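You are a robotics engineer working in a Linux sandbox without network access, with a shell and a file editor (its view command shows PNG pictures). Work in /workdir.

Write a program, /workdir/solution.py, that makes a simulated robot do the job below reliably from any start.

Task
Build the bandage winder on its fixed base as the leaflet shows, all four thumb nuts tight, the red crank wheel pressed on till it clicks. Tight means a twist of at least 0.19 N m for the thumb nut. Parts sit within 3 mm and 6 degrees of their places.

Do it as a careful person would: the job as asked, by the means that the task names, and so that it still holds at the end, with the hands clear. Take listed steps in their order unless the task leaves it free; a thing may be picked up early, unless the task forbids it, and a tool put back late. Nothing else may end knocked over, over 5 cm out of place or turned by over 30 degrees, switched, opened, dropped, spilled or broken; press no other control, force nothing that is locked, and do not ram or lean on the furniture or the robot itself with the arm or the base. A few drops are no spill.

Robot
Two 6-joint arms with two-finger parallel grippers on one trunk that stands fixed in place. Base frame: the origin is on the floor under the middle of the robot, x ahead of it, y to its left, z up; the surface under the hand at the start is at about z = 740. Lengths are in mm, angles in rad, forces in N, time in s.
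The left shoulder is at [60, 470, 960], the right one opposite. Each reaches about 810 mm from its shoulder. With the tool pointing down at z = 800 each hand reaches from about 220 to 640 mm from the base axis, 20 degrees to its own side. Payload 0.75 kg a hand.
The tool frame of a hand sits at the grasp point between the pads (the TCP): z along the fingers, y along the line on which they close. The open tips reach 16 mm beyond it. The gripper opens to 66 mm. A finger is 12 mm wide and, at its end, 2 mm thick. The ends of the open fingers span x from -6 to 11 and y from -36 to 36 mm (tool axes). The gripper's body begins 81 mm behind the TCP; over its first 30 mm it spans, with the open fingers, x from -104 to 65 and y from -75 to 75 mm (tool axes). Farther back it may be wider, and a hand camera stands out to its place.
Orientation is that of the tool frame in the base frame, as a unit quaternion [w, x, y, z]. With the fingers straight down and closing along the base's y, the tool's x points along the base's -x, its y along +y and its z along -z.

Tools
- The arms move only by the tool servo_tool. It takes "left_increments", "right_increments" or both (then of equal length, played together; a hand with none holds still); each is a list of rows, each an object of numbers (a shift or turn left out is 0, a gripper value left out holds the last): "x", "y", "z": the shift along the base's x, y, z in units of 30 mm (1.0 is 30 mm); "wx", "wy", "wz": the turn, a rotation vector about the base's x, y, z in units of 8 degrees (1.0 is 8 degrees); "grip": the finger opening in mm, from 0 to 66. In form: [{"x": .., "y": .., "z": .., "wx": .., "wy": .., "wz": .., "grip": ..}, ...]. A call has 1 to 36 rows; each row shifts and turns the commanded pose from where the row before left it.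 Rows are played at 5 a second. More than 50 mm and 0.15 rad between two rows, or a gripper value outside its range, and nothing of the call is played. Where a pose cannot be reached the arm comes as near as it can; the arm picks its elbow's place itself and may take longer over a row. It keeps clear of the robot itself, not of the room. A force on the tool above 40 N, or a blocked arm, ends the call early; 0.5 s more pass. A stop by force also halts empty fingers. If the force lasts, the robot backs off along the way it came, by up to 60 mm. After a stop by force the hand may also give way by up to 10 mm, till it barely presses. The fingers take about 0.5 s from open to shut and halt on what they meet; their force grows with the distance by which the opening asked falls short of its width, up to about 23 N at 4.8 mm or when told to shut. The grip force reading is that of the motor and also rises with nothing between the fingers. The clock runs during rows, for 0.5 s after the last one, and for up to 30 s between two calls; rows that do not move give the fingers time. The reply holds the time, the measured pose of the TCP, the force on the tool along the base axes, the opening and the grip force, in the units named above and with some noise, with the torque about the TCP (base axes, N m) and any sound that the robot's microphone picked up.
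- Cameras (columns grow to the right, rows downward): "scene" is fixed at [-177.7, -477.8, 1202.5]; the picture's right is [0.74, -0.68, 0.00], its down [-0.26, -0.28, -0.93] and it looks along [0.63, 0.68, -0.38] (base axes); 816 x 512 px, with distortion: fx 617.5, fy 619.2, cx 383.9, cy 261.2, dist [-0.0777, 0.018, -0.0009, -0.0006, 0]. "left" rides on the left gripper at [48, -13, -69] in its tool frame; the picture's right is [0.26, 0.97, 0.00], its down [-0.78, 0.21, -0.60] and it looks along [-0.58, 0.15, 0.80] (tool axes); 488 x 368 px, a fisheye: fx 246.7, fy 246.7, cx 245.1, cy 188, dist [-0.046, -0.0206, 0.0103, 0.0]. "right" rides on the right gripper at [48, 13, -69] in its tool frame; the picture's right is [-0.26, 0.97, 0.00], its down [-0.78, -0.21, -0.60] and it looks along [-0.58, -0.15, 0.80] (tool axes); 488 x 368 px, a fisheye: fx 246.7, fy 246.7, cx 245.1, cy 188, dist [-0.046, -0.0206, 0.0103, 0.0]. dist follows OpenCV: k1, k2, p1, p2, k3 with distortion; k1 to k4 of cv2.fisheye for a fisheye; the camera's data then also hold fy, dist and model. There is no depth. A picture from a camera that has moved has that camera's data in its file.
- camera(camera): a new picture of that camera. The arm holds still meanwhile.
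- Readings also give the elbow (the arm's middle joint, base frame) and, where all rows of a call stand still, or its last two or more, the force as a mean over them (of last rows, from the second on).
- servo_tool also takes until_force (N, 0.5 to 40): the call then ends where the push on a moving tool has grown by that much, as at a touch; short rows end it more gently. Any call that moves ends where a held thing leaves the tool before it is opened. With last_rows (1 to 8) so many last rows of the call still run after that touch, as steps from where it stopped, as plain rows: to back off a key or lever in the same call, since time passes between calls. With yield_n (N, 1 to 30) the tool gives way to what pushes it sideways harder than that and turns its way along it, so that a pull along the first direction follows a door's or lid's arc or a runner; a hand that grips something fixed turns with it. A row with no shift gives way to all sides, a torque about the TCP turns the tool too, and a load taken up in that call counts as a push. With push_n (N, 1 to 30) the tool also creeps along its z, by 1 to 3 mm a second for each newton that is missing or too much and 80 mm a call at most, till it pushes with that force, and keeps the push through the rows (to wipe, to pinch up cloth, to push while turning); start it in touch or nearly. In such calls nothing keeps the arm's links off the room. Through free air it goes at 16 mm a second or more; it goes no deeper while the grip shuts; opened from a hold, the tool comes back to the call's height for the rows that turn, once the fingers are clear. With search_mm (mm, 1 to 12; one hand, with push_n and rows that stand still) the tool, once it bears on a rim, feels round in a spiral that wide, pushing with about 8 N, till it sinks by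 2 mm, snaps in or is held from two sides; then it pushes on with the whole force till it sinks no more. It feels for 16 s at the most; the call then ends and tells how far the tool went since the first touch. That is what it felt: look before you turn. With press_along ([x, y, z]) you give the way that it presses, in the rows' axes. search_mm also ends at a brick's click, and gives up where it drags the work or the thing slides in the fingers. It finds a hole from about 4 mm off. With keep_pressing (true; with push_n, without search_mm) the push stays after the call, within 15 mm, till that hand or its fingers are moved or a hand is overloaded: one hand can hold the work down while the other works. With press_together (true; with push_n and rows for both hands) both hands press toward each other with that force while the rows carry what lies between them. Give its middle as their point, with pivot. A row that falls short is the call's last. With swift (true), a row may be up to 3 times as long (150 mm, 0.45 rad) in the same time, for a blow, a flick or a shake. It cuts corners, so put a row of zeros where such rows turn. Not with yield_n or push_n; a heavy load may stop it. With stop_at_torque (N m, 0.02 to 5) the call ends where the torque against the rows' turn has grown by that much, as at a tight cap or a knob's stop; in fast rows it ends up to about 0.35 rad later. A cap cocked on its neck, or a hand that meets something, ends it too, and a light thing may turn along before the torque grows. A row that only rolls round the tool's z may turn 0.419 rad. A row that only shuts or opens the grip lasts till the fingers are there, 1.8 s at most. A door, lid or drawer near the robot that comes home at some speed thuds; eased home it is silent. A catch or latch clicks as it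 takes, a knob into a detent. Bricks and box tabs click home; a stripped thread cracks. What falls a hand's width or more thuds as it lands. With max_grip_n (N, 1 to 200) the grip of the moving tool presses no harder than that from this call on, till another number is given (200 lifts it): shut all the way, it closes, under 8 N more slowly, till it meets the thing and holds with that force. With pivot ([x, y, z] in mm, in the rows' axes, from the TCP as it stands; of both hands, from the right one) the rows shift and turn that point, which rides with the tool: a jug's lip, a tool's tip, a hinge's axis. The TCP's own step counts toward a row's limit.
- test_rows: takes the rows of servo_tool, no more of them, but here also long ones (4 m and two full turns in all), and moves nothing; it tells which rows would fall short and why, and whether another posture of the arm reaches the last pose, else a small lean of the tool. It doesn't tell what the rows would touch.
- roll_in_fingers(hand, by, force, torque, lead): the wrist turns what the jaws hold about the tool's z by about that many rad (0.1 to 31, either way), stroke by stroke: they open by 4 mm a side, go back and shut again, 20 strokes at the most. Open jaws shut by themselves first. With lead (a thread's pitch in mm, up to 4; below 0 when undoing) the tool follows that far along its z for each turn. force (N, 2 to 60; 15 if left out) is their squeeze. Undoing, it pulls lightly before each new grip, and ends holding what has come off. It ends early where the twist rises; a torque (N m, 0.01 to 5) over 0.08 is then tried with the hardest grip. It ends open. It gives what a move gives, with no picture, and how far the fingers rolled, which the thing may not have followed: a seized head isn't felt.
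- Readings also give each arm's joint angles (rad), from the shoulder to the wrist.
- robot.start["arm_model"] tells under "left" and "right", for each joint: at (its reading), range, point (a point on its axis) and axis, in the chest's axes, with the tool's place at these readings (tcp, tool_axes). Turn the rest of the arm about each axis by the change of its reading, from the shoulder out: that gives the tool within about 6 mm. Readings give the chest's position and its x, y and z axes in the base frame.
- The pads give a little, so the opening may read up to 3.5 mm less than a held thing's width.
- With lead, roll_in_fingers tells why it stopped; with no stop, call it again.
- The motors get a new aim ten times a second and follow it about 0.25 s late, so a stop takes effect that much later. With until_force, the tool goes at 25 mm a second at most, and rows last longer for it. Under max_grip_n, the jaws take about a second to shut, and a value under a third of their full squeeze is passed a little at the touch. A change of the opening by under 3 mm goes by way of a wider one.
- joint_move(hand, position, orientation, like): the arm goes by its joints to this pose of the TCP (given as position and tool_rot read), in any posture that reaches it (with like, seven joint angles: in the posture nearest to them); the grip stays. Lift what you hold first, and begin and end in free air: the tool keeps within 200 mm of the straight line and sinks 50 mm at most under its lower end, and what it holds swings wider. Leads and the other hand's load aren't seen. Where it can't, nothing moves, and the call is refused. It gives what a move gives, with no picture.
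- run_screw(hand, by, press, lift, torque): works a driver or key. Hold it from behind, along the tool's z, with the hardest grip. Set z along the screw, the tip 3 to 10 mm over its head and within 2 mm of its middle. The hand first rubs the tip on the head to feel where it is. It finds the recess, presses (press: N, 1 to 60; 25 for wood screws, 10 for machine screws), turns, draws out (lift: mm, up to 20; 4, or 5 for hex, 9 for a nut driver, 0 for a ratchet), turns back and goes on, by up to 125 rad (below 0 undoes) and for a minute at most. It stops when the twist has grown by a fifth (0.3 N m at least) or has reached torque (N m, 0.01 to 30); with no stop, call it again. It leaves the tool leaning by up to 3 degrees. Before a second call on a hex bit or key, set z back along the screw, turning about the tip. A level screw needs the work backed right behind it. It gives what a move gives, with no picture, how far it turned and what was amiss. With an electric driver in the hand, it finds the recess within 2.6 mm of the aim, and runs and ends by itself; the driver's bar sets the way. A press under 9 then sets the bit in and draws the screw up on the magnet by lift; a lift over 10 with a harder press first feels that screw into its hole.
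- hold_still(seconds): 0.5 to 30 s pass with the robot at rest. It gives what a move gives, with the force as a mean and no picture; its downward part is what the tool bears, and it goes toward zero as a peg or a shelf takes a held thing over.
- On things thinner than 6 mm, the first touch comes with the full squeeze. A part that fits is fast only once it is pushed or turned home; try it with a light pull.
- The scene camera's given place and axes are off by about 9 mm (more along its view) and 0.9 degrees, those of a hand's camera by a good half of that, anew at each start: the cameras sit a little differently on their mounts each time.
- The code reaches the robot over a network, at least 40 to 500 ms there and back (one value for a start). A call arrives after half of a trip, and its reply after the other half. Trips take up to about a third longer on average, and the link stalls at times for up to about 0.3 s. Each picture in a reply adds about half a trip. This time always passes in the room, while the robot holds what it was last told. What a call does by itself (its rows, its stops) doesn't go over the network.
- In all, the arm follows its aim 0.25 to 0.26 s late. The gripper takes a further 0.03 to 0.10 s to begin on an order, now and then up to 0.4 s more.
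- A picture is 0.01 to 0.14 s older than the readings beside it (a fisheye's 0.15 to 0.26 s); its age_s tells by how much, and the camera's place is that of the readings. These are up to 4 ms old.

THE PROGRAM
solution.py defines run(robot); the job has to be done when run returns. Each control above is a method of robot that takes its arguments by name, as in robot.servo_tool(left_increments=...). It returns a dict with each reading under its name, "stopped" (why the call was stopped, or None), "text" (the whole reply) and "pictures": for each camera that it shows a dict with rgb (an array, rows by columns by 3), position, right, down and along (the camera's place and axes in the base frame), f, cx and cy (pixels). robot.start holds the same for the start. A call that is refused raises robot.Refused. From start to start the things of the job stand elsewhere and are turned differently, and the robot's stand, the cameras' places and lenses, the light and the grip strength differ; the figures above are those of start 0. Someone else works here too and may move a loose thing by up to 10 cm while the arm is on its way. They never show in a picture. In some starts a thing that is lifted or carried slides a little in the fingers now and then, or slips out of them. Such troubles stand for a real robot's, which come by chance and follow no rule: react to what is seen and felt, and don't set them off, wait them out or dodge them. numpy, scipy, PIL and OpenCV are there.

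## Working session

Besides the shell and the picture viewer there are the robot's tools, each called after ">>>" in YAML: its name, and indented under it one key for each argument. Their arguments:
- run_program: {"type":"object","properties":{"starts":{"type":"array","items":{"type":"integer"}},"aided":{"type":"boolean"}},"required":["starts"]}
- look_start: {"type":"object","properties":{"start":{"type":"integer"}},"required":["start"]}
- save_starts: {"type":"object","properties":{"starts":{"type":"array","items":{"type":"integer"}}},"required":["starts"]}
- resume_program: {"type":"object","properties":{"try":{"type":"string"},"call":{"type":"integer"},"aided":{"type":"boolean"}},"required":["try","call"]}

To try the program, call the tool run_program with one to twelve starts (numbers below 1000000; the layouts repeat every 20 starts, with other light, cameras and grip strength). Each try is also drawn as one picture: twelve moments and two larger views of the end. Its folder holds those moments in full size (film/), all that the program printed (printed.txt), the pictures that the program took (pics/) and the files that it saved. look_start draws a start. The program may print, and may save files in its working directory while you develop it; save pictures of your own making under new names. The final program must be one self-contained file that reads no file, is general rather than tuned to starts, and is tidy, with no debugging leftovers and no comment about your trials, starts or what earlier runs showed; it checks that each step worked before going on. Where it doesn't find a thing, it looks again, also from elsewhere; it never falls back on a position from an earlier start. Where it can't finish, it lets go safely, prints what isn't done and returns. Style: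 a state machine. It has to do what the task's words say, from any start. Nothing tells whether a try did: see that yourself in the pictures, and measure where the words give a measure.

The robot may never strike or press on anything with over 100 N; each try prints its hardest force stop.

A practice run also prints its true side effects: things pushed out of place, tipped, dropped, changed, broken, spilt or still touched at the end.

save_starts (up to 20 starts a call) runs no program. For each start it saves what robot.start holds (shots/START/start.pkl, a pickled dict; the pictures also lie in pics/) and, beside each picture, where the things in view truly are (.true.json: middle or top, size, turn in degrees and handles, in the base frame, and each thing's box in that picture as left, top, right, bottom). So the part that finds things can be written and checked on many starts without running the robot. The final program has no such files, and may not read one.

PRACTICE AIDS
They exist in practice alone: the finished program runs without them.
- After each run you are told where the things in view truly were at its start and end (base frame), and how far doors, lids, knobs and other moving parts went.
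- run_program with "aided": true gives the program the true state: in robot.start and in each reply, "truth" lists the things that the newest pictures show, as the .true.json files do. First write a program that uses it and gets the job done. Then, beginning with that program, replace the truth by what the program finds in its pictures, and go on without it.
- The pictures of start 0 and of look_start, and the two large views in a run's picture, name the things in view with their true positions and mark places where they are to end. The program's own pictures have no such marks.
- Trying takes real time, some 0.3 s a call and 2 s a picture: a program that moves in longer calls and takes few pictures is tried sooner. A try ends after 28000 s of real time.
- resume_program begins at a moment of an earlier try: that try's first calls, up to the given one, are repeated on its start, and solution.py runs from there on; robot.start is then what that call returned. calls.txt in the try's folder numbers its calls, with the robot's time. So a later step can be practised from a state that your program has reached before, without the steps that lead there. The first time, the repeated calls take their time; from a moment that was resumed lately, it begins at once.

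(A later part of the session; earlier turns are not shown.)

```bash
cd /workdir && cat src/f_plan.py src/b_models.py
```

```text
# ---------------------------------------------------------------------------------------------
# Choosing an arm, a grasp and, where one grasp will not do, a place to put a part down in between
# ---------------------------------------------------------------------------------------------
TILTS = (0, 10, 20, 27, 34, 40, 45, 49, -10, -20, -28, -35, -41, -46)
ALL_TURNS = turn("z", range(0, 360, 10))
ROLLS = turn("y", [0, -12, 12, -24, 24])
ONCE = turn("z", [0])
# A grip: the width between the fingers; the spots that they take, each with what speaks against seating
# the part so; and the hand's yaws.
Grip = namedtuple("Grip", "width spots yaws")
# How a part is handled: its grips, of which only the first brings it on; the turns that leave it the same
# on the table and in its seat, or for a fallen part those that set it up; and the points that go into the seat.
Handling = namedtuple("Handling", "grips lying seated feet", defaults=[None])
ALONG, ACROSS = (0, 180), (90, 270)
HOLES, JOURNALS, MIDDLE = [(a * STUD_PLACE, 0, 0) for a in BOTH], [(0, a * STUD_PLACE, 0) for a in BOTH], [(0, 0, 0)]
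BAR_SPOTS = [(0, 0)] + [(a * x, cost) for x, cost in ((20, 0.3), (42, 2), (66, 9)) for a in BOTH]
FLAT_CHEEK = Grip(55.8, [(x, 0, 9.5, 0) for x in (-64, -36, 15, 64)], ALONG)
HANDLING = {
    "cheek": Handling([Grip(15.8, [(-12, 0, 44, 0), (15, 0, 44, 0.3), (-36, 0, 44, 1.5), (-64, 0, 44, 9), (64, 0, 44, 9)], ALONG)],
                      ONCE, ONCE, HOLES),
    "roller": Handling([Grip(13.8, [(0, 0, 1, 0), (0, -20, 1, 0.3), (0, 20, 1, 0.3)], ACROSS)],
                       ROLLS, np.vstack([half @ ROLLS for half in HALF_TURNS]), JOURNALS),
    "bearing": Handling([Grip(22.8, [(0, 0, 10, 0), (-7, 0, 13, 0.8), (7, 0, 13, 0.8)], ALONG),
                         Grip(31.8, [(0, a * 10, 11, 0) for a in BOTH], ACROSS)], ONCE, HALF_TURNS, [(a * 11, 0, 0) for a in BOTH]),
    "spindle": Handling([Grip(14.6, [(0, -5, 1, 0), (0, -25, 1, 0.3), (0, 15, 1, 0.3)], ACROSS)], ROLLS, ROLLS, JOURNALS),
    "bar": Handling([Grip(15.8, [(x, 0, 9.5, cost) for x, cost in BAR_SPOTS], ALONG)], ONCE, HALF_TURNS, HOLES),
    "nut": Handling([Grip(24.6, [(0, 0, 11, 0)], (0,))], ALL_TURNS, ALL_TURNS, MIDDLE),
    "wheel": Handling([Grip(51.8, [(0, 0, 11, 0)], (0,))], ALL_TURNS, ALL_TURNS, MIDDLE),
    "cheek on its right": Handling([Grip(34.3, [(65.75, -20, 9.5, 0)], ACROSS), FLAT_CHEEK], ONCE, turn("x", [-90])),
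    "cheek on its left": Handling([Grip(34.3, [(65.75, 20, 9.5, 0)], ACROSS), FLAT_CHEEK], ONCE, turn("x", [90])),
    "bar on its side": Handling([Grip(11.85, [(x, 0, 13, cost) for x, cost in BAR_SPOTS], ALONG)], ONCE, turn("x", [-48, 48])),
    "bearing on its side": Handling([Grip(31.8, [(0, -1, 18, 0)], ACROSS)], ONCE, turn("x", [-90])),
    "bearing on its end": Handling([Grip(22.8, [(1, 0, 19, 0)], ALONG)], ONCE, turn("y", [-90])),
    "bearing upside down": Handling([Grip(22.8, [(0, 0, 10, 0)], ALONG)], ONCE, turn("y", [-90, 90])),
    "nut on its side": Handling([Grip(24.6, [(0, -3, 15, 0)], ACROSS)], HALF_TURNS, turn("x", [-90])),
    "wheel on its rim": Handling([Grip(51.8, [(-11, 0, 26, 0)], ALONG)], ONCE, turn("y", [-90])),
    "wheel upside down": Handling([Grip(51.8, [(7, 0, 22.4, 0)], ALONG)], ONCE, turn("y", [90]))}
PICK_GAP, RELEASE_GAP = 14.0, 8.0       # by so much the fingers open wider than the part
# goal is the hand's pose to take a part with, and span the opening at which the fingers meet it; grasp is
# that pose in the part's axes, and width the opening, once they have lined it up; direct tells whether
# the part goes straight to its seat or, if it has fallen, is set up.
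Route = namedtuple("Route", "cost arm goal span grasp width direct skewed")


@functools.cache
def grasps(lie):
    """Poses of the hand in the axes of a part, its widths there, and what speaks against taking it and seating it so."""
    found = []
    for spare, grip in enumerate(HANDLING[lie].grips):
        for (*spot, cost), yaw, tilt in itertools.product(grip.spots, grip.yaws, TILTS):
            found.append((flat(*spot, yaw) @ turn("y", -tilt) @ DOWN @ shift(*-PAD), grip.width,
                          (tilt / 40) ** 2 + 0.1 * cost + 2 * spare, np.inf if spare else (tilt / 40) ** 2 + cost))
    return [np.array(column) for column in zip(*found)]


def longest_run(flags):
    """The longest run of true flags in each row, which is taken as a ring."""
    run = longest = np.zeros(len(flags))
    for column in np.tile(flags, 2).T:
        run = (run + 1) * column
        longest = np.maximum(longest, run)
    return np.minimum(longest, flags.shape[1])


def backed(T, distance):
    """Poses of the hand, drawn back halfway between straight up and its own axis."""
    way = (0, 0, 1) - T[..., :3, 2]
    T = T.copy()
    T[..., :3, 3] += distance * way / np.linalg.norm(way, axis=-1, keepdims=True)
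    return T


def skew(T, lean, yaw):
    """Poses of the hand, leaned toward a finger and turned about the upright, both about the pads."""
    about = spin("z", np.arctan2(-T[..., 0, 1], T[..., 1, 1]))
    about[..., :3, 3] = T[..., :3, :3] @ PAD + T[..., :3, 3]
    return about @ turn("z", yaw) @ turn("x", lean) @ inv(about) @ T


class Room:
    """The heights of all that stands on the table, but for one part."""

    MARGINS = (2, 4, 6, 9, 14, 24)

    def __init__(self, world, without):
        tops = np.zeros_like(world.strangers)
        for part in world.known():
            own = np.zeros_like(tops)
            for solid in sorted(part.model.solids, key=lambda solid: apply(part.T, solid.points)[:, 2].max()):
                points = apply(part.T, solid.points)
                fill(own, (points[:, :2] - (AREA_X[0], AREA_Y[0])) / CELL, points[:, 2].max() - TABLE)
            if part.state == "loose":
                world.strangers[cv2.dilate(own, disc(6)) > 0] = 0
            if part is not without:
                tops = np.maximum(tops, own)
        self.tops, self.strangers = (np.dstack([cv2.dilate(heights, disc(int(margin / CELL) - 1)) for margin in self.MARGINS])
                                     for heights in (tops, world.strangers))

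    def clearance(self, points, maps):
        """By how much points clear the things in maps, up to the widest margin."""
        (rows, columns), heights = cells(points), points[..., 2] - TABLE
        widest, clearance = maps[rows, columns, -1], np.full(heights.shape, float(self.MARGINS[-1]))
        near = (widest > 0) & (heights - widest < self.MARGINS[-1])
        tops = maps[rows[near], columns[near]]
        clearance[near] = np.minimum(self.MARGINS, np.where(tops > 0, heights[near, None] - tops, np.inf)).max(axis=1)
        return clearance

    def crowding(self, poses, points):
        """What speaks against a hand at each of the poses."""
        points, body = apply(poses, points), points[:, 2] < -20
        parts, strangers = self.clearance(points, self.tops), self.clearance(points, self.strangers).min(axis=1)
        parts[:, body] = np.minimum(parts[:, body], points[:, body, 2] - TABLE) - 3
        parts = parts.min(axis=1)
        return np.where(parts > 0.5, 3 / np.maximum(parts, 0.5), np.inf) + 6 * ramp(strangers, 24, 0) ** 2


class Planner:
    """Plans for the part that a step of the job takes."""

    DETOUR = 2.5

    def __init__(self, world, part, step):
        self.world, self.part, self.room = world, part, Room(world, part)
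        self.seat, self.depth = world.plate.T @ step.seat, step.depth
        self.handling = HANDLING[part.lie]
        self.grasps, self.widths, self.oddness, unfitness = grasps(part.lie)
        self.width = self.widths[0]
        if part.lie in FALLS:
            steep = (self.handling.seated @ self.grasps[:, None])[..., 2, 2].min(axis=1) < -np.cos(50 * DEG)
            self.onward = dict.fromkeys(world.arms, np.where(steep, unfitness, np.inf))
        else:
            self.onward = {arm: self.seating(arm, self.grasps).min(axis=1) + unfitness for arm in world.arms}

    def costs(self, arm, poses, opening, way=(0, 0, 30), crowded=True):
        """What speaks against hand poses at which a part is gripped or let go; way is where the part comes from."""
        flats = poses.reshape(-1, 4, 4)
        costs = arm.strain(flats) + 5 * flats[:, 2, 1] ** 2
        chosen = np.flatnonzero(np.isfinite(costs))
        flats, points = flats[chosen], arm.points(opening)
        costs[chosen] += 0.3 * np.maximum(arm.strain(shift(*way) @ flats), arm.strain(backed(flats, 50)))
        if crowded and len(chosen):
            costs[chosen] += np.maximum(*[self.room.crowding(backed(flats, back), points) for back in (0, 30)])
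        return costs.reshape(poses.shape[:-2])

    def taking(self, T, grasps):
        """Hand poses (grasps x turns) that take the part from T."""
        return (T @ self.handling.lying)[..., None, :, :, :] @ grasps[:, None]

    def seating(self, arm, grasps):
        """What speaks against the hand poses (grasps x turns) that put the part into its seat."""
        poses = self.seat @ self.handling.seated @ grasps[:, None]
        costs = self.costs(arm, poses, self.width + RELEASE_GAP, self.seat[:3, 2] * (self.depth + 10))
        if self.part.kind == "nut":
            costs = costs + 16 / np.maximum(longest_run(costs < 6), 0.5)[:, None]
        return costs

    def stroke(self, arm, grasp):
        """The first and last yaw of the longest clockwise turn that this grasp can give a nut on its stud."""
        yaws = np.arange(360, -360, -5)
        free = self.costs(arm, self.seat @ turn("z", yaws) @ grasp, self.width + PICK_GAP) < 6
        runs = [list(run) for is_free, run in itertools.groupby(range(len(yaws)), free.__getitem__) if is_free]
        if not runs:
            raise Trouble("the hand cannot turn the nut")
        return yaws[max(runs, key=len)][[0, -1]]

    def routes(self, lean=0, yaw=0):
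        """A leaning hand has one finger higher than the other, which may pass over a low part."""
        skewed = bool(lean or yaw)
        poses = skew(self.taking(self.part.T, self.grasps), lean, yaw)
        spans = (self.widths + 14 * abs(np.sin(yaw * DEG))) / np.cos(yaw * DEG)
        bites = np.percentile(self.part.model.skin[:, 2], 84) - self.part.model.underside - spans * abs(np.sin(lean * DEG))
        detours = (self.DETOUR + min(costs.min() for costs in self.onward.values()) + self.oddness + (lean / 20) ** 2 + (yaw / 30) ** 2
                   + np.where(spans < OPEN - 8, 10 * ramp(bites, 6, 0) ** 2, np.inf))
        for arm in self.world.arms:
            costs = self.costs(arm, poses, min(spans[0] + PICK_GAP, OPEN))
            for k, (turned, cost) in enumerate(zip(costs.argmin(axis=1), costs.min(axis=1))):
                taken = arm, poses[k, turned], spans[k], self.grasps[k], self.widths[k]
                if not skewed:
                    yield Route(cost + self.onward[arm][k], *taken, True, skewed)
                if self.part.kind not in RACK_AXIS:
                    yield Route(cost + detours[k], *taken, False, skewed)

    def route(self, skewed):
        """The best route with a hand that is square to the part, or with one that is skewed."""
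        yaws = (0, -15, 15, -30, 30, -45, 45, -58, 58) if len(self.handling.lying) == 1 else (0,)
        skews = itertools.product((0, -8, 8, -15, 15, -21, 21, -28, 28), yaws) if skewed else [(0, 0)]
        routes = sorted((route for angles in skews for route in self.routes(*angles)), key=lambda route: route.cost)
        for route in routes[:8]:
            if not np.isfinite(route.cost) or route.direct or np.isfinite(self.stopover(route.arm, route.grasp)[0]):
                return route
        return next(route for route in routes if route.direct)

    def stopover(self, arm, grasp, setting_up=False):
        """A free place on the table that this grasp reaches and a better one takes the part on from."""
        model, world = self.part.model, self.world
        turns = np.array([laid(model, T) for T in self.handling.seated]) if setting_up else self.handling.lying
        places = np.array([flat(x, y, TABLE - model.underside, yaw) for x in range(290, 600, 30) for y in range(-280, 420, 30)
                           for yaw in (range(0, 360, 30) if len(turns) < len(ALL_TURNS) else [0])])
        outline = apply(places, model.skin[::3]) * (1, 1, 0) + (0, 0, TABLE)
        room = np.minimum(self.room.clearance(outline, self.room.tops), self.room.clearance(outline, self.room.strangers)).min(axis=1)
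        ahead = outline[..., 0] - world.plate.T[0, 3]
        free = (room >= 9) & np.all((ahead > BENCH_FRONT + 20) & (ahead < LEAFLET - 20) & (outline[..., 0] > 255), axis=1)
        places, tightness = places[free], 1.5 * ramp(room[free], 24, 9) + 5 * world.behind_plate(places[free])
        useful = [(other, np.argsort(costs)[:6]) for other, costs in self.onward.items()]

        def totals(places, crowded):
            opening = self.width + PICK_GAP
            here = self.costs(arm, places[:, None] @ turns @ grasp, opening, crowded=crowded)
            if setting_up:
                return here + np.minimum(arm.strain(places @ shift(z=50) @ DOWN), arm.strain(places @ shift(z=50) @ DOWN @ HALF_TURNS[1]))[:, None]
            on = [(self.costs(other, self.taking(places[:, None], self.grasps[best]), opening, crowded=crowded).min(axis=2)
                   + self.onward[other][best]).min(axis=1) for other, best in useful]
            return here + np.min(on, axis=0)[:, None]

        likely = np.argsort(totals(places, False).min(axis=1) + tightness + np.arange(len(places)) * 0.013 % 0.1)[:30]
        costs = totals(places[likely], True) + tightness[likely, None]
        place, turned = np.unravel_index(costs.argmin(), costs.shape)
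        return costs[place, turned], places[likely[place]] @ turns[turned]


def vantage(arms, point, yaw):
    """An arm and a pose of its hand that has a point in view, if it can be from about that side."""
    yaws, tilts = (grid.ravel() for grid in np.meshgrid(np.arange(0, 360, 15), (-30, -15, 0, 15, 30)))
    poses = shift(*point) @ turn("z", yaws) @ turn("y", -tilts) @ DOWN @ shift(20, 0, -190)
    costs = np.array([arm.strain(poses) - np.cos((yaws - yaw) * DEG) + (tilts / 30) ** 2 for arm in arms])
    side, best = np.unravel_index(costs.argmin(), costs.shape)
    return arms[side], poses[best]


def best_route(planners):
    """The best route for any of several like parts, and its planner.  A skewed hand is the last resort."""
    for skewed in (False, True):
        route, planner = min(((planner.route(skewed), planner) for planner in planners), key=lambda plan: plan[0].cost)
        if route.cost < 5 + Planner.DETOUR + min(costs.min() for costs in planner.onward.values()):
            break
    return route, planner


# ---------------------------------------------------------------------------------------------
# The kit.  Origins lie in the middle of the underside; rollers and spindle have theirs on the axis.
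# ---------------------------------------------------------------------------------------------
TABLE = 740.0
PLATE_HEIGHT = 18.0
BENCH_FRONT, LEAFLET, WALL = -255.0, 170.0, 577.0       # from the plate, which is fixed to the bench: x, x and y
STUD_PLACE, STUD_HEIGHT, STUD_SHOULDER = 70.0, 77.5, 64.5
CHEEK_HEIGHT, BAR_HEIGHT, NUT_HEIGHT = 56.0, 12.0, 16.0
ROLLER_SLOTS = ((-24.0, 24.0), (-48.0, 42.0), (0.0, 42.0))      # x and floor, in the leaflet's order
NOTCH_X, NOTCH_FLOOR = 37.0, 36.0
SPINDLE_HEIGHT, SPINDLE_TIP, SPINDLE_STOP = 49.0, -103.7, -88.0
WHEEL_THICKNESS = 19.0
RACK_NOTCHES, RACK_AXIS = (-60.0, -20.0, 20.0, 60.0), dict(roller=20.0, spindle=21.0)
BOTH = (-1, 1)
PAD = np.array([3.8, 0.0, 10.0])        # in the tool's axes, the middle of the patch that the fingers touch with


def holes(top):
    return [rod("z", (top - 1, top + 0.1), 3.35, "hole", (a * STUD_PLACE, 0), 12) for a in BOTH]


def cheek_solids():
    ys, top = (-7.87, 7.87), CHEEK_HEIGHT - 0.1
    cuts = sorted([(x, 4.55, floor) for x, floor in ROLLER_SLOTS] + [(NOTCH_X, 11.6, NOTCH_FLOOR)])
    for x, half, floor in cuts:
        yield box((x - half, x + half), ys, (0.1, floor - 0.1), "blue")
    xs = [-82.9] + [x + a * half for x, half, _ in cuts for a in BOTH] + [82.9]
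    for a, b in zip(xs[::2], xs[1::2]):
        bevelled = [(a + 1.5 * (a > xs[0]), top), (b - 1.5 * (b < xs[-1]), top)]
        yield Solid([(x, y, z) for x, z in [*itertools.product((a, b), (0.1, top - 1.1)), *bevelled] for y in ys], "blue")
    yield from holes(top)


def bearing_solids():
    yield box((-11, 11), (-11.4, 11.4), (0.1, 8), "brass")
    for a in BOTH:
        yield box((a * 5.5, a * 11), (-11.4, 11.4), (0.1, 19.2), "brass")
        for b in BOTH:
            yield box((a * 5.5, a * 15.9), (b * 8.5, b * 11.4), (0.1, 19.2), "brass")


def rack_solids():
    yield box((-17, 17), (-70, 70), (0, 3), "wood")
    for b in BOTH:
        ys = (b * 65.2, b * 74.8)
        yield box((-74.7, 74.7), ys, (0, 15.7), "wood")
        for x, a in itertools.product(RACK_NOTCHES, BOTH):
            yield box((x + a * 6, x + a * 11.8), ys, (15, 21.7), "wood")


def finger_solids(s):
    waist = [(15, s * 4.3, -30), (-16.7, s * 4.3, -30), (18.6, s * 20.8, -30), (-9, s * 20.8, -30)]
    root = [(26, s * 6, -38), (26, s * 40, -38), (31, s * 9, -55), (31, s * 42, -55), (-27, s * 7, -47),
            (24, s * 8, -81), (-34, s * 8, -81), (24, s * 42, -81), (-25, s * 42, -81)]
    tip = [(x, y, 16) for x in (9.3, -0.6) for y in (0, s * 1.7)]
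    return Solid(tip + waist, "finger"), Solid(waist + root, "finger")


def gripper_solids(s):
    yield box((-25, 25), (-72, 72), (-95, -66), "finger")
    yield box((-27, 20), (-26, 26), (-128, -93), "finger")
    yield box((-28, 28), (-28, 28), (-215, -128), "finger")
    yield box((43, 65), (s * 6, s * 24), (-89, -67), "finger")
    yield box((20, 45), (s * 10, s * 20), (-86, -78), "finger")
    for corners in (((-95, -94), (-105, -116), (-60, -136), (-49, -112)), ((-25, -108), (-55, -116), (-55, -134), (-25, -130))):
        yield Solid([(x, b * 22, z) for x, z in corners for b in BOTH], "finger")


PLATE = Model(box((-94.75, 94.75), (-99.75, 99.75), (0.5 - PLATE_HEIGHT, 0), "brown"),
              box((-89.2, -70.9), (-50.2, 50.2), (-1, 0.2), "label"),
              *[rod("z", (-1, 0.3), 3.85, "steel", (a * 45.4, b * 90.6), 12) for a in BOTH for b in BOTH],
              *[rod("z", (0, STUD_HEIGHT - 0.5), 2.9, "steel", (a * STUD_PLACE, b * STUD_PLACE), 12)
                for a in BOTH for b in BOTH])
FINGERS = {s: Model(*finger_solids(s)) for s in BOTH}
GRIPPER = {"left": Model(*gripper_solids(-1)), "right": Model(*gripper_solids(1))}
MODELS = dict(
    plate=PLATE,
    rack=Model(*rack_solids()),
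    cheek=Model(*cheek_solids()),
    bar=Model(box((-82.9, 82.9), (-7.9, 7.9), (0.1, 11.95), "wood"), *holes(11.95)),
    bearing=Model(*bearing_solids()),
    nut=Model(rod("z", (0.1, 15.85), 12.3, "black", sides=20)),
    roller=Model(rod("y", (-60, 60), 6.9, "cream"), rod("y", (-76.9, 76.9), 3.85, "steel")),
    spindle=Model(rod("y", (-54.5, 54.5), 7.3, "steel"), rod("y", (-84.5, 83.6), 5, "steel"),
                  *[rod("y", (a * 54.5, a * 57.5), 8.8, "steel") for a in BOTH],
                  rod("y", (-84.5, SPINDLE_STOP), 6.85, "steel"), rod("y", (SPINDLE_STOP, SPINDLE_TIP), 3.8, "steel")),
    wheel=Model(rod("z", (0.1, WHEEL_THICKNESS), 25.9, "red", sides=24),
                rod("z", (WHEEL_THICKNESS - 1, 44), 5.6, "black", (16.8, 0))))


def laid(model, T):
    """The turn T with the shift that lays the turned model on the level, its middle over the origin."""
    return shift(*-apply(T, model.middle)[:2], -apply(T, model.points)[:, 2].min()) @ T


def tipped(model, T):
    return Model(*[Solid(apply(laid(model, T), solid.points), MATERIALS[solid.material]) for solid in model.solids])


# How parts may lie after a fall.  The first word is the kind of part, and an upright one's lie is its kind.
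FALLS = {"cheek on its right": turn("x", 90), "cheek on its left": turn("x", -90), "bar on its side": turn("x", 90),
         "bearing on its side": turn("x", 90), "bearing on its end": turn("y", 90), "bearing upside down": turn("y", 180),
         "nut on its side": turn("x", 90), "wheel on its rim": turn("y", 90), "wheel upside down": turn("y", 214)}
MODELS.update({lie: tipped(MODELS[lie.split()[0]], T) for lie, T in FALLS.items()})
```

```bash
cd /workdir && cat tmp/mock.py dev/base.py dev/x11.py dev/mk.sh dev/harness.py
```

```text
exec(open('/workdir/dev/tools.py').read())
exec(open('/workdir/dev/base.py').read())
if os.environ.get('X'): exec(open('/workdir/dev/'+os.environ['X']+'.py').read())
dump_state=lambda *a: None; VERBOSE=len(sys.argv)>2
class Mock:
    def __init__(s,i):
        s.start=start_of(i); s.t=0; s.calls=0; s.w=dict(left=66,right=66); s.ch={k:Chain(s.start,k) for k in s.w}; s.C={}
        for k in s.w:
            w,x,y,z=s.start[k+'_tool_rot']; q=s.ch[k].inverse(inv(s.ch[k].shoulder)@pose(s.start[k+'_position'],Rotation.from_quat([x,y,z,w]).as_matrix()))
            s.C[k]=s.ch[k].forward(q+Arm.SAG*s.ch[k].weight(q))
        s.q={k:s.ch[k].inverse(s.C[k]) for k in s.w}
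    def reply(s):
        o=dict(time=s.t,stopped=None,text='')
        for k in s.w:
            T=s.ch[k].shoulder@s.ch[k].forward(s.q[k]); x,y,z,w=Rotation.from_matrix(T[:3,:3]).as_quat()
            o.update({k+'_position':T[:3,3],k+'_tool_rot':[w,x,y,z],k+'_gripper_width':s.w[k],k+'_wrist_force':[0,0,0],k+'_ft_torque':[0,0,0],k+'_grip_force':20})
        return o
    def servo_tool(s,**k):
        side='left' if 'left_increments' in k else 'right'; s.calls+=1; s.t+=.8; ch=s.ch[side]
        for r in k[side+'_increments']:
            s.C[side]=moved(s.C[side],np.array([r.get(a,0) for a in ('x','y','z','wx','wy','wz')])*sigmas(30,8)); s.t+=.2
            c=ch.inverse(s.C[side]); c=c-Arm.SAG*ch.weight(c); s.q[side]=np.clip(s.q[side],c-Arm.BAND,c+Arm.BAND)
            if 'grip' in r: s.w[side]=r['grip'] or job.handling.width-.5
        return s.reply()
i=int(sys.argv[1]); r=Mock(i); job=Job(r); w=job.world; tw=true_world(i)
for p,t in zip(w.parts,tw.parts):
    if t.state=='loose': p.lay(t.T,np.zeros(6))
looks=[0]
def look(self,arm,search=True): looks[0]+=1; return SimpleNamespace(share=lambda *a:1.0,match=lambda *a:1.0,picture=SimpleNamespace(T=arm.camera.T),outlines={})
World.look=look; World.identify=lambda *a:None; World.search=lambda *a:None; World.map_strangers=lambda *a:None
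until=['finish']
print(drive(job,'survey',until),len(job.todo),'time',r.t,'calls',r.calls,'looks',looks)
if job.todo:
  for p in w.of(job.step.kind,'loose'): p.state='unseen'
  try: job.search()
  except Trouble as e: print(e)
  print(job.recover())
def drive(job,state,until,most=4):
    while state not in until:
        note('STATE',state,job.step.name if job.todo else '', round(job.arm.reply['time']) if job.arm else 0,round(_time.process_time()))
        job.next=state; dump_state(job,f'state_{Logged.count:04d}_{state}.pkl')
        try: state=getattr(job,state)()
        except Trouble as e:
            note('TROUBLE',e); job.failures+=1; state='recover'
            if job.failures>most: return None
    job.next=state; dump_state(job,f'state_{Logged.count:04d}_{state}.pkl')
    return state
def resume(robot,fn):
    import glob
    fn=glob.glob('/workdir/runs/'+fn)[0]; Logged.count=int(fn.split('state_')[1][:4]); r=Logged(robot); job=load_state(fn,r); return r,job
def g6(a,b): return gap(a,b)/sigmas(1,1)
LIMIT=3800
def run(robot):
    job=None
    try:
        r=Logged(robot); job,state=Job(r),'survey'
        while state:
            now=max(a.reply['time'] for a in job.world.arms)
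            note('STATE',state,job.step.name if job.todo else '',round(now),round(_time.process_time()))
            job.next=state; dump_state(job,f'state_{Logged.count:04d}_{state}.pkl')
            try: state=getattr(job,state)()
            except (Trouble,robot.Refused) as e:
                note('TROUBLE',e); print(f'Trouble in {state} at {round(now)}: {str(e)[:100]}'); job.failures+=1; state='recover' if job.part else 'survey'
            if state and (job.failures>MOST_FAILURES or now>LIMIT): state='finish'
    except Exception: note(_tb.format_exc()); print(_tb.format_exc()[-400:])
#!/bin/bash
cd /workdir && cat src/*.py dev/harness.py dev/base.py "$@" > solution.py && python -m py_compile solution.py


# ======================= development harness =======================
import gzip as _gz, pickle as _pk, io as _io, time as _time, os as _os, traceback as _tb
np.set_printoptions(precision=2, suppress=True, linewidth=200)
_notes = open('notes.txt', 'w') if globals().get('_LIVE', True) else None
class Logged:
    count = 0
    def __init__(s, robot):
        s.r = robot; s.start = robot.start; s.Refused = robot.Refused; s.f = open('log.pkl', 'wb'); _pk.dump(('start', {'base': Logged.count}, robot.start), s.f)
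    def __getattr__(s, name):
        def call(**k):
            o = getattr(s.r, name)(**k); Logged.count += 1; _pk.dump((name, k, o), s.f); s.f.flush(); return o
        return call
def note(*a):
    t = ' '.join(str(round(float(x), 2)) if isinstance(x, (float, np.floating)) else str(x) for x in a)
    if _notes: _notes.write(f'[{Logged.count}] {t}\n'); _notes.flush()
    elif globals().get('VERBOSE'): print(t)
def _models(): return {**{('M', k): v for k, v in MODELS.items()}, **{('F', k): v for k, v in FINGERS.items()}, **{('G', k): v for k, v in GRIPPER.items()}}
def dump_state(obj, fn):
    ids = {id(v): k for k, v in _models().items()}
    class P(_pk.Pickler):
        def persistent_id(s, o):
            if isinstance(o, Logged): return ('robot', 0)
            if isinstance(o, Model): return ids.get(id(o))
            if isinstance(o, type) and globals().get(o.__name__) is o and o.__module__ == Arm.__module__: return ('class', o.__name__)
        def reducer_override(s, o):
            if isinstance(o, dict) or isinstance(o, type) or type(o).__module__ != Arm.__module__ or not hasattr(o, '__dict__') or callable(o): return NotImplemented
            d = dict(o.__dict__)
            if 'reply' in d: d['reply'] = {k: v for k, v in d['reply'].items() if k != 'pictures'}
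            return (object.__new__, (type(o),), d)
    with _gz.open(fn, 'wb', 1) as f: P(f).dump(obj)
def load_state(fn, robot=None):
    class U(_pk.Unpickler):
        def persistent_load(s, k): return robot if k[0] == 'robot' else globals()[k[1]] if k[0] == 'class' else _models()[k]
    return U(_gz.open(fn, 'rb') if open(fn,'rb').read(2)==b'\x1f\x8b' else open(fn,'rb')).load()
if _notes:
    _os.makedirs('pre', exist_ok=True); _look = World.look
    def _spy(self, arm, *a, **k):
        dump_state(self, f'pre/{Logged.count + 1:04d}.pkl'); return _look(self, arm, *a, **k)
    World.look = _spy
```

```bash
cd /workdir && cat src/d_arm.py; cat dev/tools.py
```

```text
# ---------------------------------------------------------------------------------------------
# The arms
# ---------------------------------------------------------------------------------------------
JOINTS = [0, 1, 3, 4, 5, 6]     # the readings' third angle belongs to no joint
OPEN = 66.0
TRAVEL_LEVEL = TABLE + 135
DECK_FRONT, DECK_TOP = 180.0, 858.0     # the robot's own deck, which a hand has to keep clear of


class Trouble(Exception):
    """A step did not work."""


class Bump(Trouble):
    """The arm was stopped by a force."""


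class Chain:
    """The kinematics of an arm about its shoulder, from robot.start["arm_model"].

    Both arms count their angles as the left one does; the joints that are mirrored have even ranges.
    """

    def __init__(self, start, side):
        model = start["arm_model"][side]
        at, self.limits = np.array(model["at"])[JOINTS], np.array(model["range"])[JOINTS]
        _, shoulder, elbow, _, wrist, _ = np.array(model["point"])[JOINTS]
        self.shoulder = shift(*shoulder + start["chest position"])
        self.upper, self.fore, self.hand = norm(elbow - shoulder), norm(wrist - elbow), norm(model["tcp"] - wrist)
        out, _, up = apply(spin("z", -at[0] * model["axis"][0][2]), elbow - shoulder)
        self.lean = np.arctan2(out, up) - at[1]

    def frames(self, q):
        """The frame after each joint, and the tool's; q may hold many postures."""
        waist = spin("z", -q[..., 0])
        upper = waist @ spin("y", q[..., 1] + self.lean)
        fore = upper @ shift(z=self.upper) @ spin("y", q[..., 2] - self.lean - np.pi / 2)
        rolled = fore @ shift(x=self.fore) @ spin("x", -q[..., 3])
        bent = rolled @ spin("y", q[..., 4])
        tool = bent @ shift(x=self.hand) @ spin("x", -q[..., 5]) @ turn("y", 90)
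        return waist, upper, fore, rolled, bent, tool

    def forward(self, q):
        return self.frames(q)[-1]

    def weight(self, q):
        """How the height of the arm's weight changes with each joint."""
        _, _, elbow, wrist, _, tool = self.frames(q[..., None, :] + np.vstack([np.zeros(6), 0.001 * np.eye(6)]))
        heights = (0.5 * elbow + 1.05 * wrist + 0.45 * tool)[..., 2, 3]
        return (heights[..., 1:] - heights[..., :1]) / 0.001

    def screws(self, q):
        """The tool's twist about the shoulder for each joint."""
        return np.array([sign * adjoint(T)[:, axis] for T, sign, axis
                         in zip(self.frames(q), (-1, 1, 1, -1, 1, -1), (5, 4, 4, 3, 4, 5))]).T

    def inverse(self, T, least_bend=0.0):
        """Joint angles for one or many poses; a wrist out of reach is drawn in."""
        x, y, z = np.moveaxis(T[..., :3, 3] - self.hand * T[..., :3, 2], -1, 0)
        cosine = (x * x + y * y + z * z - self.upper ** 2 - self.fore ** 2) / (2 * self.upper * self.fore)
        bend = np.arccos(np.clip(cosine, -1, np.cos(least_bend)))
        lean = np.arctan2(np.hypot(x, y), z) - np.arctan2(self.fore * np.sin(bend), self.upper + self.fore * np.cos(bend))
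        waist = -np.arctan2(y, x)
        R = spin("y", np.pi / 2 - lean - bend) @ spin("z", waist) @ T @ turn("y", -90)
        return np.stack([waist, lean - self.lean, bend + self.lean, -np.arctan2(R[..., 1, 0], -R[..., 2, 0]),
                         np.arccos(np.clip(R[..., 0, 0], -1, 1)), -np.arctan2(R[..., 0, 1], R[..., 0, 2])], axis=-1)


class Links(Frame):
    """The end of a chain whose joints each read wrong by an unknown angle."""

    def __init__(self, base, chain, sigma):
        super().__init__(base.belief)
        self.put(base, np.eye(4), sigma)
        self.chain, self.q = chain, np.zeros(6)

    @property
    def local(self):
        return self.chain.forward(self.q + self.offset)

    def own_slopes(self):
        return adjoint(self.parent.T) @ self.chain.screws(self.q + self.offset)


class Arm:
    """An arm that is steered by true poses of its hand.

    Friction lets each joint trail its command by a band that grows with its load, so commands lead
    by that much.  They also make up for the sag of the joints under the arm's weight.
    """

    BAND = np.array([2.2, 8.3, 6.0, 1.7, 2.6, 2.6]) / 1000
    BINDING = np.array([0.0, 7.0, 0.0, 0.0, 0.0, 0.0]) / 1000 / 500
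    SAG = np.array([0.0, 15.5, 7.5, 44.0, 15.0, 0.0]) / 1000 / 500
    RESERVE = np.array([0.04, 0.04, 0.04, 0.04, 0.04, 0.13])       # kept from the ends of the joints' ranges
    LEAST_BEND = 0.4

    def __init__(self, robot, belief, side):
        self.robot, self.belief, self.side = robot, belief, side
        self.chain = Chain(robot.start, side)
        self.base = Frame(belief).put(None, self.chain.shoulder, sigmas(7, 0.6))
        self.links = Links(self.base, self.chain, np.array([0.02, 0.03, 0.04, 0.04, 0.04, 0.1]))
        self.flange = Frame(belief).put(self.links, np.eye(4), sigmas(2.5, 0.7))
        self.hand = Frame(belief).put(self.flange, np.eye(4), sigmas(0.7, 0.15))
        self.camera = Frame(belief)
        self.body = Frame(belief, GRIPPER[side]).put(self.hand, np.eye(4))
        self.fingers = [Frame(belief, FINGERS[s]) for s in BOTH]
        self.load, self.last_view, self.clicked, self.wall = None, None, False, np.inf
        self.read(robot.start)
        self.command = self.q
        self.mount_camera(robot.start["pictures"][side])

    def read(self, reply):
        w, x, y, z = reply[self.side + "_tool_rot"]
        self.reading = pose(reply[self.side + "_position"], Rotation.from_quat([x, y, z, w]).as_matrix())
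        self.links.q = self.chain.inverse(inv(self.chain.shoulder) @ self.reading)
        self.width, self.reply = reply[self.side + "_gripper_width"], reply
        self.force, self.torque = np.array(reply[self.side + "_wrist_force"]), np.array(reply[self.side + "_ft_torque"])
        for sound in re.findall("snap|click|pop", reply.get("heard") or ""):
            self.clicked = sound != "pop"
        for finger, s in zip(self.fingers, BOTH):
            finger.put(self.hand, shift(y=s * self.width / 2))

    def mount_camera(self, data):
        """Finds how the camera sits on the hand from the fingers in its picture."""
        axes = Rotation.from_matrix(np.array([data["right"], data["down"], data["along"]]).T).as_matrix()
        given, belief, results = inv(self.reading) @ pose(data["position"], axes), Belief(), []
        blades = [Frame(belief, Model(FINGERS[s].solids[0])).put(None, shift(y=s * self.width / 2)) for s in BOTH]
        picture = Picture(data, Frame(belief))
        picture.valid[250:] = False
        for guess in [np.zeros(3), *np.diag((4, 4, 8)), *np.diag((-4, -4, -8))]:
            picture.camera.put(None, given @ shift(*guess), sigmas(5, 0.4))
            fit = Fit(picture, blades, blades)
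            results.append((sum(map(fit.match, blades)), picture.T))
        self.camera.put(self.hand, max(results, key=lambda result: result[0])[1])

    def snap(self):
        """A picture.  The calibration's local error is forgotten as the posture changes."""
        if self.last_view is not None:
            self.belief.forget(self.hand.slots, 0.98 * np.exp(-norm(self.q - self.last_view) ** 2 / 0.25))
        self.last_view = self.q
        return Picture(self.robot.camera(camera=self.side)["pictures"][self.side], self.camera)

    @property
    def q(self):
        return self.links.q

    @property
    def T(self):
        return self.hand.T

    def poses(self, q):
        return self.base.T @ self.chain.forward(q + self.links.offset) @ self.flange.local @ self.hand.local

    def joints(self, T):
        least_bend = self.LEAST_BEND - 0.1 + max(self.links.offset[2], 0)
        T = inv(self.base.T) @ T @ inv(self.flange.local @ self.hand.local)
        return self.chain.inverse(T, least_bend) - self.links.offset

    def strain(self, T):
        """How awkward poses are: 0 is easy, and infinite is out of reach."""
        q = self.joints(T)
        bend = q[..., 2] - self.chain.lean + min(self.links.offset[2], 0)
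        low, high = self.chain.limits.T - (np.minimum(self.links.offset, 0), np.maximum(self.links.offset, 0))
        room = np.min(np.minimum(q - low, high - q) - self.RESERVE, axis=-1)
        possible = (bend > self.LEAST_BEND) & (room > 0) & (q[..., 4] > 0.17) & (np.abs(q[..., 3]) < 1.7)
        near = possible & ((T[..., 0, 3] < DECK_FRONT + 230) | (T[..., 1, 3] > self.wall - 250))
        x, y, z = np.moveaxis(apply(self.chain.shoulder @ self.chain.forward(q[near]), self.body.model.hull), -1, 0)
        clear = np.full(bend.shape, np.inf)
        clear[near] = np.minimum(np.maximum(x - DECK_FRONT, z - DECK_TOP), self.wall - 20 - y).min(axis=-1)
        terms = ramp(bend, 0.8, self.LEAST_BEND), ramp(q[..., 4], 0.6, 0.17), ramp(room, 0.26, 0), ramp(clear, 30, 6)
        return np.where(possible & (clear > 6), 2 * np.sum(np.square(terms), axis=0), np.inf)

    def send(self, commands, grip=None, **options):
        """Plays joint commands as rows, once the fingers have gone to the opening grip."""
        joints = np.vstack([self.command, commands])
        poses = self.chain.forward(joints + self.SAG * self.chain.weight(joints))
        rows = [] if grip is None else [dict(grip=float(np.clip(grip, 0, OPEN)))]
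        for a, b in zip(poses, poses[1:]):
            step = gap(a, b)
            parts = int(max(norm(step[:3]) / 49, norm(step[3:]) / 0.148)) + 1
            rows += [dict(zip(("x", "y", "z", "wx", "wy", "wz"), (step / parts / sigmas(30, 8)).tolist())) for _ in range(parts)]
        self.command = joints[-1]
        for first in range(0, len(rows), 36):
            self.read(self.robot.servo_tool(**{self.side + "_increments": rows[first:first + 36]}, **options))
            if self.reply["stopped"]:
                self.command = self.q - self.SAG * self.chain.weight(self.q)
                raise (Bump if "force" in self.reply["stopped"] else Trouble)(f"the {self.side} arm {self.reply['stopped']}")

    def band(self, q):
        return self.BAND + self.BINDING * np.abs(self.chain.weight(q))

    def lag(self):
        return np.clip(self.command - self.q, -self.band(self.q), self.band(self.q))

    def lead(self, path):
        """The commands that take the joints along a path."""
        commands, last = [], self.q
        lag = self.lag()
        for q, band in zip(path, self.band(path)):
            moving = np.abs(q - last) > 0.0006
            lag, last = np.where(moving, np.sign(q - last) * band, lag), np.where(moving, q, last)
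            commands.append(last + lag)
        return commands, lag

    def push(self, path, rest=2, grip=None, **options):
        """Moves along joint angles that may lie beyond what the hand touches."""
        commands, lag = self.lead(path)
        self.send(commands + commands[-1:] * rest, grip, **options)
        return lag

    def press(self, T, step):
        """Moves toward a pose that lies beyond a touch.  A stop by force is no trouble then."""
        with contextlib.suppress(Bump):
            self.push(self.line(T, step))

    def follow(self, path, rest=3, grip=None):
        """Moves through free air, and learns from where the joints come to rest."""
        before, lag = self.q, self.push(path, rest, grip)
        lag = np.where(np.abs(self.q - before) > 0.002, lag, self.lag())
        self.command = self.command + 0.4 * (self.q + lag - self.command)

    def line(self, T, step=20.0, start=None):
        """Joint angles along the straight way to a pose, easing in and out."""
        start = self.T if start is None else start
        way = gap(start, T)
        count = int(1.5 * max(norm(way[:3]) / step, norm(way[3:]) / (0.005 * step))) + 1
        return self.joints(np.array([moved(start, way * share) for share in easing(count)]))

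    def arc(self, start, end, step=40.0):
        """Joint angles that run evenly from one posture to another, easing in and out."""
        poses = self.chain.forward(np.linspace(start, end, 6))
        steps = np.array([gap(a, b) for a, b in zip(poses, poses[1:])])
        count = 7.5 * max(np.linalg.norm(steps[:, :3], axis=1).max() / step, np.linalg.norm(steps[:, 3:], axis=1).max() / 0.14)
        return start + easing(int(count) + 1)[:, None] * (end - start)

    def points(self, opening):
        """Points all over the hand, in its own axes."""
        fingers = [points + (0, s * opening / 2, 0) for s in BOTH for points in (FINGERS[s].solids[0].skin(9), FINGERS[s].skin[::5])]
        rail = self.body.model.solids[0].skin(12)
        return np.vstack([self.body.model.skin[::9], rail[rail[:, 2] > rail[:, 2].max() - 0.1], *fingers])

    def travel(self, T, grip=None):
        """Moves the hand up, over all things on the table, and down to a pose."""
        points = self.points(OPEN)[::5]
        if self.load:
            points = np.vstack([points, apply(self.load.local, self.load.model.points)])

        def raised(poses):
            poses = np.array(poses)
            poses[:, 2, 3] += np.maximum(TRAVEL_LEVEL - apply(poses, points)[..., 2].min(axis=1), 0)
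            return poses

        start, end = raised([self.T, T])
        across = self.joints(raised(self.poses(self.arc(self.joints(start), self.joints(end)))))
        self.follow(np.vstack([self.line(start, 30), across, self.line(T, 25, end)]), grip=grip)

    def move(self, T, step=12.0):
        self.follow(self.line(T, step), rest=2)

    def settle(self, T):
        """Moves on while friction leaves the hand well off a pose."""
        for _ in range(3):
            if norm((T - self.T)[:3, 3]) > 2.8:
                self.move(T, 6)

    def grip(self, opening):
        self.send([self.command], opening)


def easing(count):
    shares = np.arange(1, count + 1) / count
    return shares ** 2 * (3 - 2 * shares)
import glob,json,pickle,sys,os,time
for f in sorted(glob.glob('/workdir/src/*.py')): exec(compile(open(f).read(),f,'exec'))
_LIVE=False; exec(compile(open("/workdir/dev/harness.py").read(),"harness","exec"))
np.set_printoptions(precision=2,suppress=True,linewidth=170)
def runlog(run):
    f=open(glob.glob(f'/workdir/runs/{run}/log.pkl')[0],'rb'); out=[]
    while True:
        try: out.append(pickle.load(f))
        except Exception: break
    return out
def show(p,outlines=(),sc=2,crop=None,pts=(),gamma=.7):
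    im=(np.clip(p.rgb/1.7,0,1)**gamma*255).astype(np.uint8)[:,:,::-1]
    x0,y0,x1,y1=crop or (0,0,im.shape[1],im.shape[0])
    im=cv2.warpAffine(np.ascontiguousarray(im),np.array([[sc,0,-x0*sc],[0,sc,-y0*sc]],float),(int((x1-x0)*sc),int((y1-y0)*sc)),flags=cv2.INTER_CUBIC)
    for o in outlines:
        px=p.project(apply(inv(p.T)@o.body.T,o.points)); m=o.misses()
        for q,w,e in zip(px,o.weight,m):
            c=(0,255,0) if w>.3 and abs(e)<1.2 else (0,0,255) if w>.3 else (255,0,255)
            cv2.circle(im,tuple(int(v) for v in np.rint((q-(x0,y0))*sc*16)),12,c,-1,cv2.LINE_AA,4)
    for q in pts: cv2.drawMarker(im,tuple(int(v) for v in np.rint((np.array(q)-(x0,y0))*sc)),(0,255,255),cv2.MARKER_CROSS,8)
    return im
def sheet(ims,cols,fn='/workdir/tmp/a.png',labels=None):
    h=max(i.shape[0] for i in ims); w=max(i.shape[1] for i in ims)
    ims=[cv2.copyMakeBorder(i,0,h-i.shape[0],0,w-i.shape[1],0) for i in ims]
    for k,i in enumerate(ims): cv2.putText(i,str(labels[k] if labels else k),(3,16),0,0.5,(0,255,255),1)
    while len(ims)%cols: ims.append(np.zeros_like(ims[0]))
    cv2.imwrite(fn,np.vstack([np.hstack(ims[j:j+cols]) for j in range(0,len(ims),cols)]))
KIND={'winder cheek':'cheek','brass bearing':'bearing','clamp bar':'bar','guide roller':'roller','winder spindle':'spindle','thumb nut':'nut','crank wheel':'wheel','notched rest':'rack'}
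def truth_things(i):
    T={}
    for c in('scene','left','right'):
        for t in json.load(open(f'/workdir/shots/{i%20}/pics/000_{c}.true.json'))['things']: T[(t['name'],tuple(t['centre']))]=t
    return list(T.values())
def truth_pose(t):
    k=KIND.get(t['name'])
    if not k: return None
    x,y,z=t['centre']
    return k,(flat(x,y,z,t['yaw'])@shift(y=10*(k=='spindle')) if k in('roller','spindle') else flat(x,y,z-t['size'][2]/2,t['yaw']+(0 if k=='wheel' else 90)))
BASES={i:(490,120) for i in range(20)}; BASES.update({0:(440,170),3:(440,70),4:(490,70),10:(440,70),16:(440,70),18:(440,70),19:(440,70)})
def start_of(i): return pickle.load(open(f'/workdir/shots/{i}/start.pkl','rb'))
def gd(A,B): g=gap(A,B); g[3:]/=DEG; return g
BASES.update({8:(540,70),9:(490,70)})
def seats():
    P=np.eye(4); out=[]
    out+=[('cheek',shift(y=s*70)) for s in (1,-1)]
    out+=[('roller',shift(x,0,f+3.85)) for x,f in ROLLER_SLOTS]
    out+=[('bearing',shift(NOTCH_X,s*70,NOTCH_FLOOR)) for s in (1,-1)]
    out+=[('spindle',shift(NOTCH_X,0,SPINDLE_HEIGHT))]
    out+=[('bar',shift(0,s*70,56)) for s in (1,-1)]
    out+=[('nut',shift(a*70,b*70,68)) for a in (1,-1) for b in (1,-1)]
    out+=[('wheel',shift(NOTCH_X,SPINDLE_STOP,SPINDLE_HEIGHT)@turn('x',90))]
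    return out
def true_world(i):
    class R: start=start_of(i)
    w=World(R()); w.plate.lay(flat(*BASES[i],758),np.zeros(6))
    for x in map(truth_pose,truth_things(i)):
        if x and w.of(x[0],'unseen'): w.of(x[0],'unseen')[0].lay(x[1],np.zeros(6))
    return w
class Feed:
    def camera(s,camera): return s.now
def relook(run,n,search=False,log=None):
    """world after redoing the look of call n"""
    log=log or runlog(run); r=Feed(); base=log[0][1].get('base',0); name,k,r.now=log[n-base]; assert name=='camera',name
    fn=f'/workdir/runs/{run}/pre/{n:04d}.pkl'
    if os.path.exists(fn): w=load_state(fn,r)
    else:
        c=[f for f in sorted(glob.glob(f'/workdir/runs/{run}/state_*')) if int(f.split('state_')[1][:4])<n][-1]; w=load_state(c,r).world
        for a in w.arms: a.read(log[n-1][2] if log[n-1][0]!='camera' else log[n-2][2])
    a=w.left if k['camera']=='left' else w.right
    return w,a,w.look(a,search)
def overlay(w,a,p,**k): return show(p,[Outline(p,b,w.hiding(a)).search(2) for b in w.known()],**k)
def track_commands(run,side):
    """yields call number, dead-reckoned joint commands of all rows (less sag), measured q"""
    log=runlog(run); st=log[0][2]; ch=Chain(st,side)
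    def rd(o):
        w,x,y,z=o[side+'_tool_rot']; return inv(ch.shoulder)@pose(o[side+'_position'],Rotation.from_quat([x,y,z,w]).as_matrix())
    q=ch.inverse(rd(st)); C=ch.forward(q+Arm.SAG*ch.weight(q))
    for n,(name,k,o) in enumerate(log):
        if name=='servo_tool' and side+'_increments' in k:
            Cs=[]
            for r in k[side+'_increments']:
                C=moved(C,np.array([r.get(a,0) for a in ('x','y','z','wx','wy','wz')])*sigmas(30,8)); Cs.append(C)
            c=ch.inverse(np.array(Cs)); yield n,c-Arm.SAG*ch.weight(c),ch.inverse(rd(o)),o
            if o['stopped']: C=rd(o)
BASES[12]=(540,70)
def topview(w,extra=(),sc=1.0):
    im=np.full((int(620*sc),int(1000*sc),3),235,np.uint8); px=lambda P: np.rint(np.c_[560-P[:,1],830-P[:,0]]*sc).astype(np.int32)
    col=dict(plate=(60,90,140),rack=(120,190,220),cheek=(200,100,30),roller=(190,230,240),bearing=(0,190,220),spindle=(130,130,130),bar=(80,150,200),nut=(0,0,0),wheel=(0,0,220))
    rr,cc=np.nonzero(w.strangers>0)
    for q in px(np.c_[AREA_X[cc],AREA_Y[rr]]): cv2.circle(im,tuple(map(int,q)),1,(200,160,200),-1)
    for p in w.known():
        for s in p.model.solids: cv2.fillConvexPoly(im,cv2.convexHull(px(apply(p.T,s.points))),(200,200,200) if p.kind=='plate' and s.material==MATERIAL['steel'] else col[p.kind])
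    for P in extra:
        for q in px(P): cv2.circle(im,tuple(map(int,q)),1,(0,160,0),-1)
    for s in(1,-1): cv2.circle(im,tuple(map(int,px(np.array([[60,s*470]]))[0])),int(600*sc),(160,160,160),1); cv2.circle(im,tuple(map(int,px(np.array([[60,s*470]]))[0])),int(700*sc),(160,160,160),1)
    return im
def plot(x,Y,lo,hi,w=800,h=300,title=''):
    im=np.full((h,w,3),255,np.uint8); x=np.asarray(x,float); Y=np.asarray(Y,float).reshape(len(x),-1)
    X=30+(x-x.min())/(np.ptp(x)+1e-9)*(w-40); f=lambda y: h-15-(np.clip(y,lo,hi)-lo)/(hi-lo)*(h-30)
    for v in np.linspace(lo,hi,7): cv2.line(im,(30,int(f(v))),(w,int(f(v))),(210,210,210)); cv2.putText(im,f'{v:.3g}',(0,int(f(v))+4),0,.35,(0,0,0))
    for v in np.linspace(x.min(),x.max(),9): cv2.putText(im,f'{v:.4g}',(int(20+(v-x.min())/(np.ptp(x)+1e-9)*(w-40)),h-2),0,.35,(0,0,0))
    for k,c in zip(range(Y.shape[1]),[(0,0,220),(0,160,0),(220,0,0),(200,0,200),(0,170,200),(0,0,0)]):
        for a,b in zip(X,f(Y[:,k])): cv2.circle(im,(int(a),int(b)),1,c,-1)
    cv2.putText(im,title,(w//2,12),0,.45,(0,0,0)); return im
```

```bash
cd /workdir && sed -i 's/job.handling.width/job.route.width/' tmp/mock.py && export OMP_NUM_THREADS=1 && (X=x11 timeout 500 python tmp/mock.py 14 v > tmp/m14.txt 2>&1 & X=x11 timeout 500 python tmp/mock.py 13 v > tmp/m13.txt 2>&1; wait); grep -E "route|TROUBLE|stopover|Trace|Error" tmp/m14.txt | cut -c1-170; tail -5 tmp/m14.txt; grep -E "route|TROUBLE|stopover|Trace|Error" tmp/m13.txt | cut -c1-170; tail -5 tmp/m13.txt
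```

```text
route cheek 2.79 right False False [ 474.21 -103.55  794.  ] [-0. -0. -1.] 0.0 15.8
stopover 0.76 [ 290.  -100.   739.9] -90.0 False
route cheek 0.64 left True False [289.58 -83.3  793.09] [ 0.   -0.17 -0.98] 0.0 15.8
route cheek 3.26 right False False [460.53 -38.1  794.51] [ 0.15  0.08 -0.98] 0.0 15.8
stopover 0.81 [ 290.  -100.   739.9] -90.0 False
route cheek 0.67 left True False [289.65 -81.71 792.  ] [-0.   -0.34 -0.94] 0.0 15.8
route roller 0.48 left True False [422.6  393.78 771.  ] [-0.  0. -1.] 0.0 13.8
route roller 0.82 left True False [462.6  397.78 771.  ] [-0.  0. -1.] 0.0 13.8
route roller 0.82 left True False [501.6  401.78 771.  ] [-0.  0. -1.] 0.0 13.8
route bearing 0.48 left True False [402.7  532.85 760.  ] [ 0.  0. -1.] 0.0 22.8
route bearing 1.18 left True False [613.92 392.72 757.05] [ 0.35  0.31 -0.88] 0.0 22.8
route spindle 0.65 left True False [541.9  402.42 771.19] [ 0.02 -0.17 -0.98] 0.0 14.6
route bar 4.66 right False True [ 647.25 -285.72  759.16] [ 0.25  0.06 -0.97] 15.0 15.8
stopover 1.69 [350.  -40.  739.9] 0.0 False
route bar 1.39 left True False [349.85 -41.01 760.1 ] [ 0.34 -0.   -0.94] 0.0 15.8
route bar 10.33 right False True [640.03 -78.84 758.84] [ 0.76  0.08 -0.65] 8.0 36.34
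stopover 1.54 [410.  -70.  739.9] -60.0 False
route bar 1.39 left True False [408.56 -69.43 760.04] [ 0.23 -0.39 -0.89] 0.0 15.8
route nut 2.68 left True False [339.61 147.49 761.42] [ 0.55  0.12 -0.83] 0.0 24.6
TROUBLE the far right nut does not come tight
TROUBLE the far right nut does not come tight
TROUBLE the far right nut does not come tight
TROUBLE the far right nut does not come tight
TROUBLE the far right nut does not come tight
  stroke 100 False 0.5 11.81 24.1 [0 0 0] [0 0 0]
TROUBLE the far right nut does not come tight
None 5 time 5833.799999998712 calls 3211 looks [170]
no nut was found
check
route nut 4.82 left False False [626.03  82.92 761.1 ] [ 0.36 -0.53 -0.77] 0.0 24.6
stopover 2.68 [440.  350.  739.9] -80.0 False
route cheek 2.79 right False False [ 362.4  -242.84  794.  ] [-0.  0. -1.] 0.0 15.8
stopover 1.86 [380.  -10.  739.9] 120.0 False
route cheek 0.71 left True False [386.34 -23.04 794.41] [ 0.09 -0.15 -0.98] 0.0 15.8
route cheek 3.42 right False False [504.36 -50.62 792.1 ] [ 0.34  0.07 -0.94] 0.0 15.8
stopover 0.92 [ 350.  -100.   739.9] -90.0 False
route cheek 0.78 left True False [349.25 -81.78 792.  ] [-0.   -0.34 -0.94] 0.0 15.8
route roller 0.48 left True False [524.07 356.8  771.  ] [ 0.  0. -1.] 0.0 13.8
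route roller 0.82 left True False [564.07 356.8  771.  ] [ 0.  0. -1.] 0.0 13.8
route roller 0.85 left True False [604.07 355.8  771.  ] [ 0.  0. -1.] 0.0 13.8
route bearing 0.48 left True False [315.29  12.1  760.  ] [ 0. -0. -1.] 0.0 22.8
route bearing 1.01 left True False [322.76 407.87 760.64] [ 0.09  0.44 -0.89] 0.0 22.8
route spindle 0.87 left True False [642.06 351.51 770.97] [ 0.2  -0.18 -0.96] -12.0 14.6
route bar 3.39 right False False [ 533.41 -242.25  759.5 ] [-0.  0. -1.] 0.0 15.8
stopover 1.14 [350.  -10.  739.9] 90.0 False
route bar 1.0 left True False [349.36  -7.15 759.4 ] [ 0.  0. -1.] 0.0 15.8
route bar 3.63 right False False [ 512.54 -122.11  758.69] [ 0.17 -0.01 -0.98] 0.0 15.8
stopover 1.2 [350.  -10.  739.9] 150.0 False
route bar 1.05 left True False [343.6  -7.7 757.5] [ 0.3  -0.17 -0.94] 0.0 15.8
route nut 2.68 left True False [438.83 352.22 761.32] [ 0.1  -0.55 -0.83] 0.0 24.6
TROUBLE the far right nut does not come tight
TROUBLE the far right nut does not come tight
TROUBLE the far right nut does not come tight
TROUBLE the far right nut does not come tight
TROUBLE the far right nut does not come tight
  stroke 100 False 0.5 11.82 24.1 [0 0 0] [0 0 0]
TROUBLE the far right nut does not come tight
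None 5 time 5828.399999998712 calls 3218 looks [169]
no nut was found
check
```

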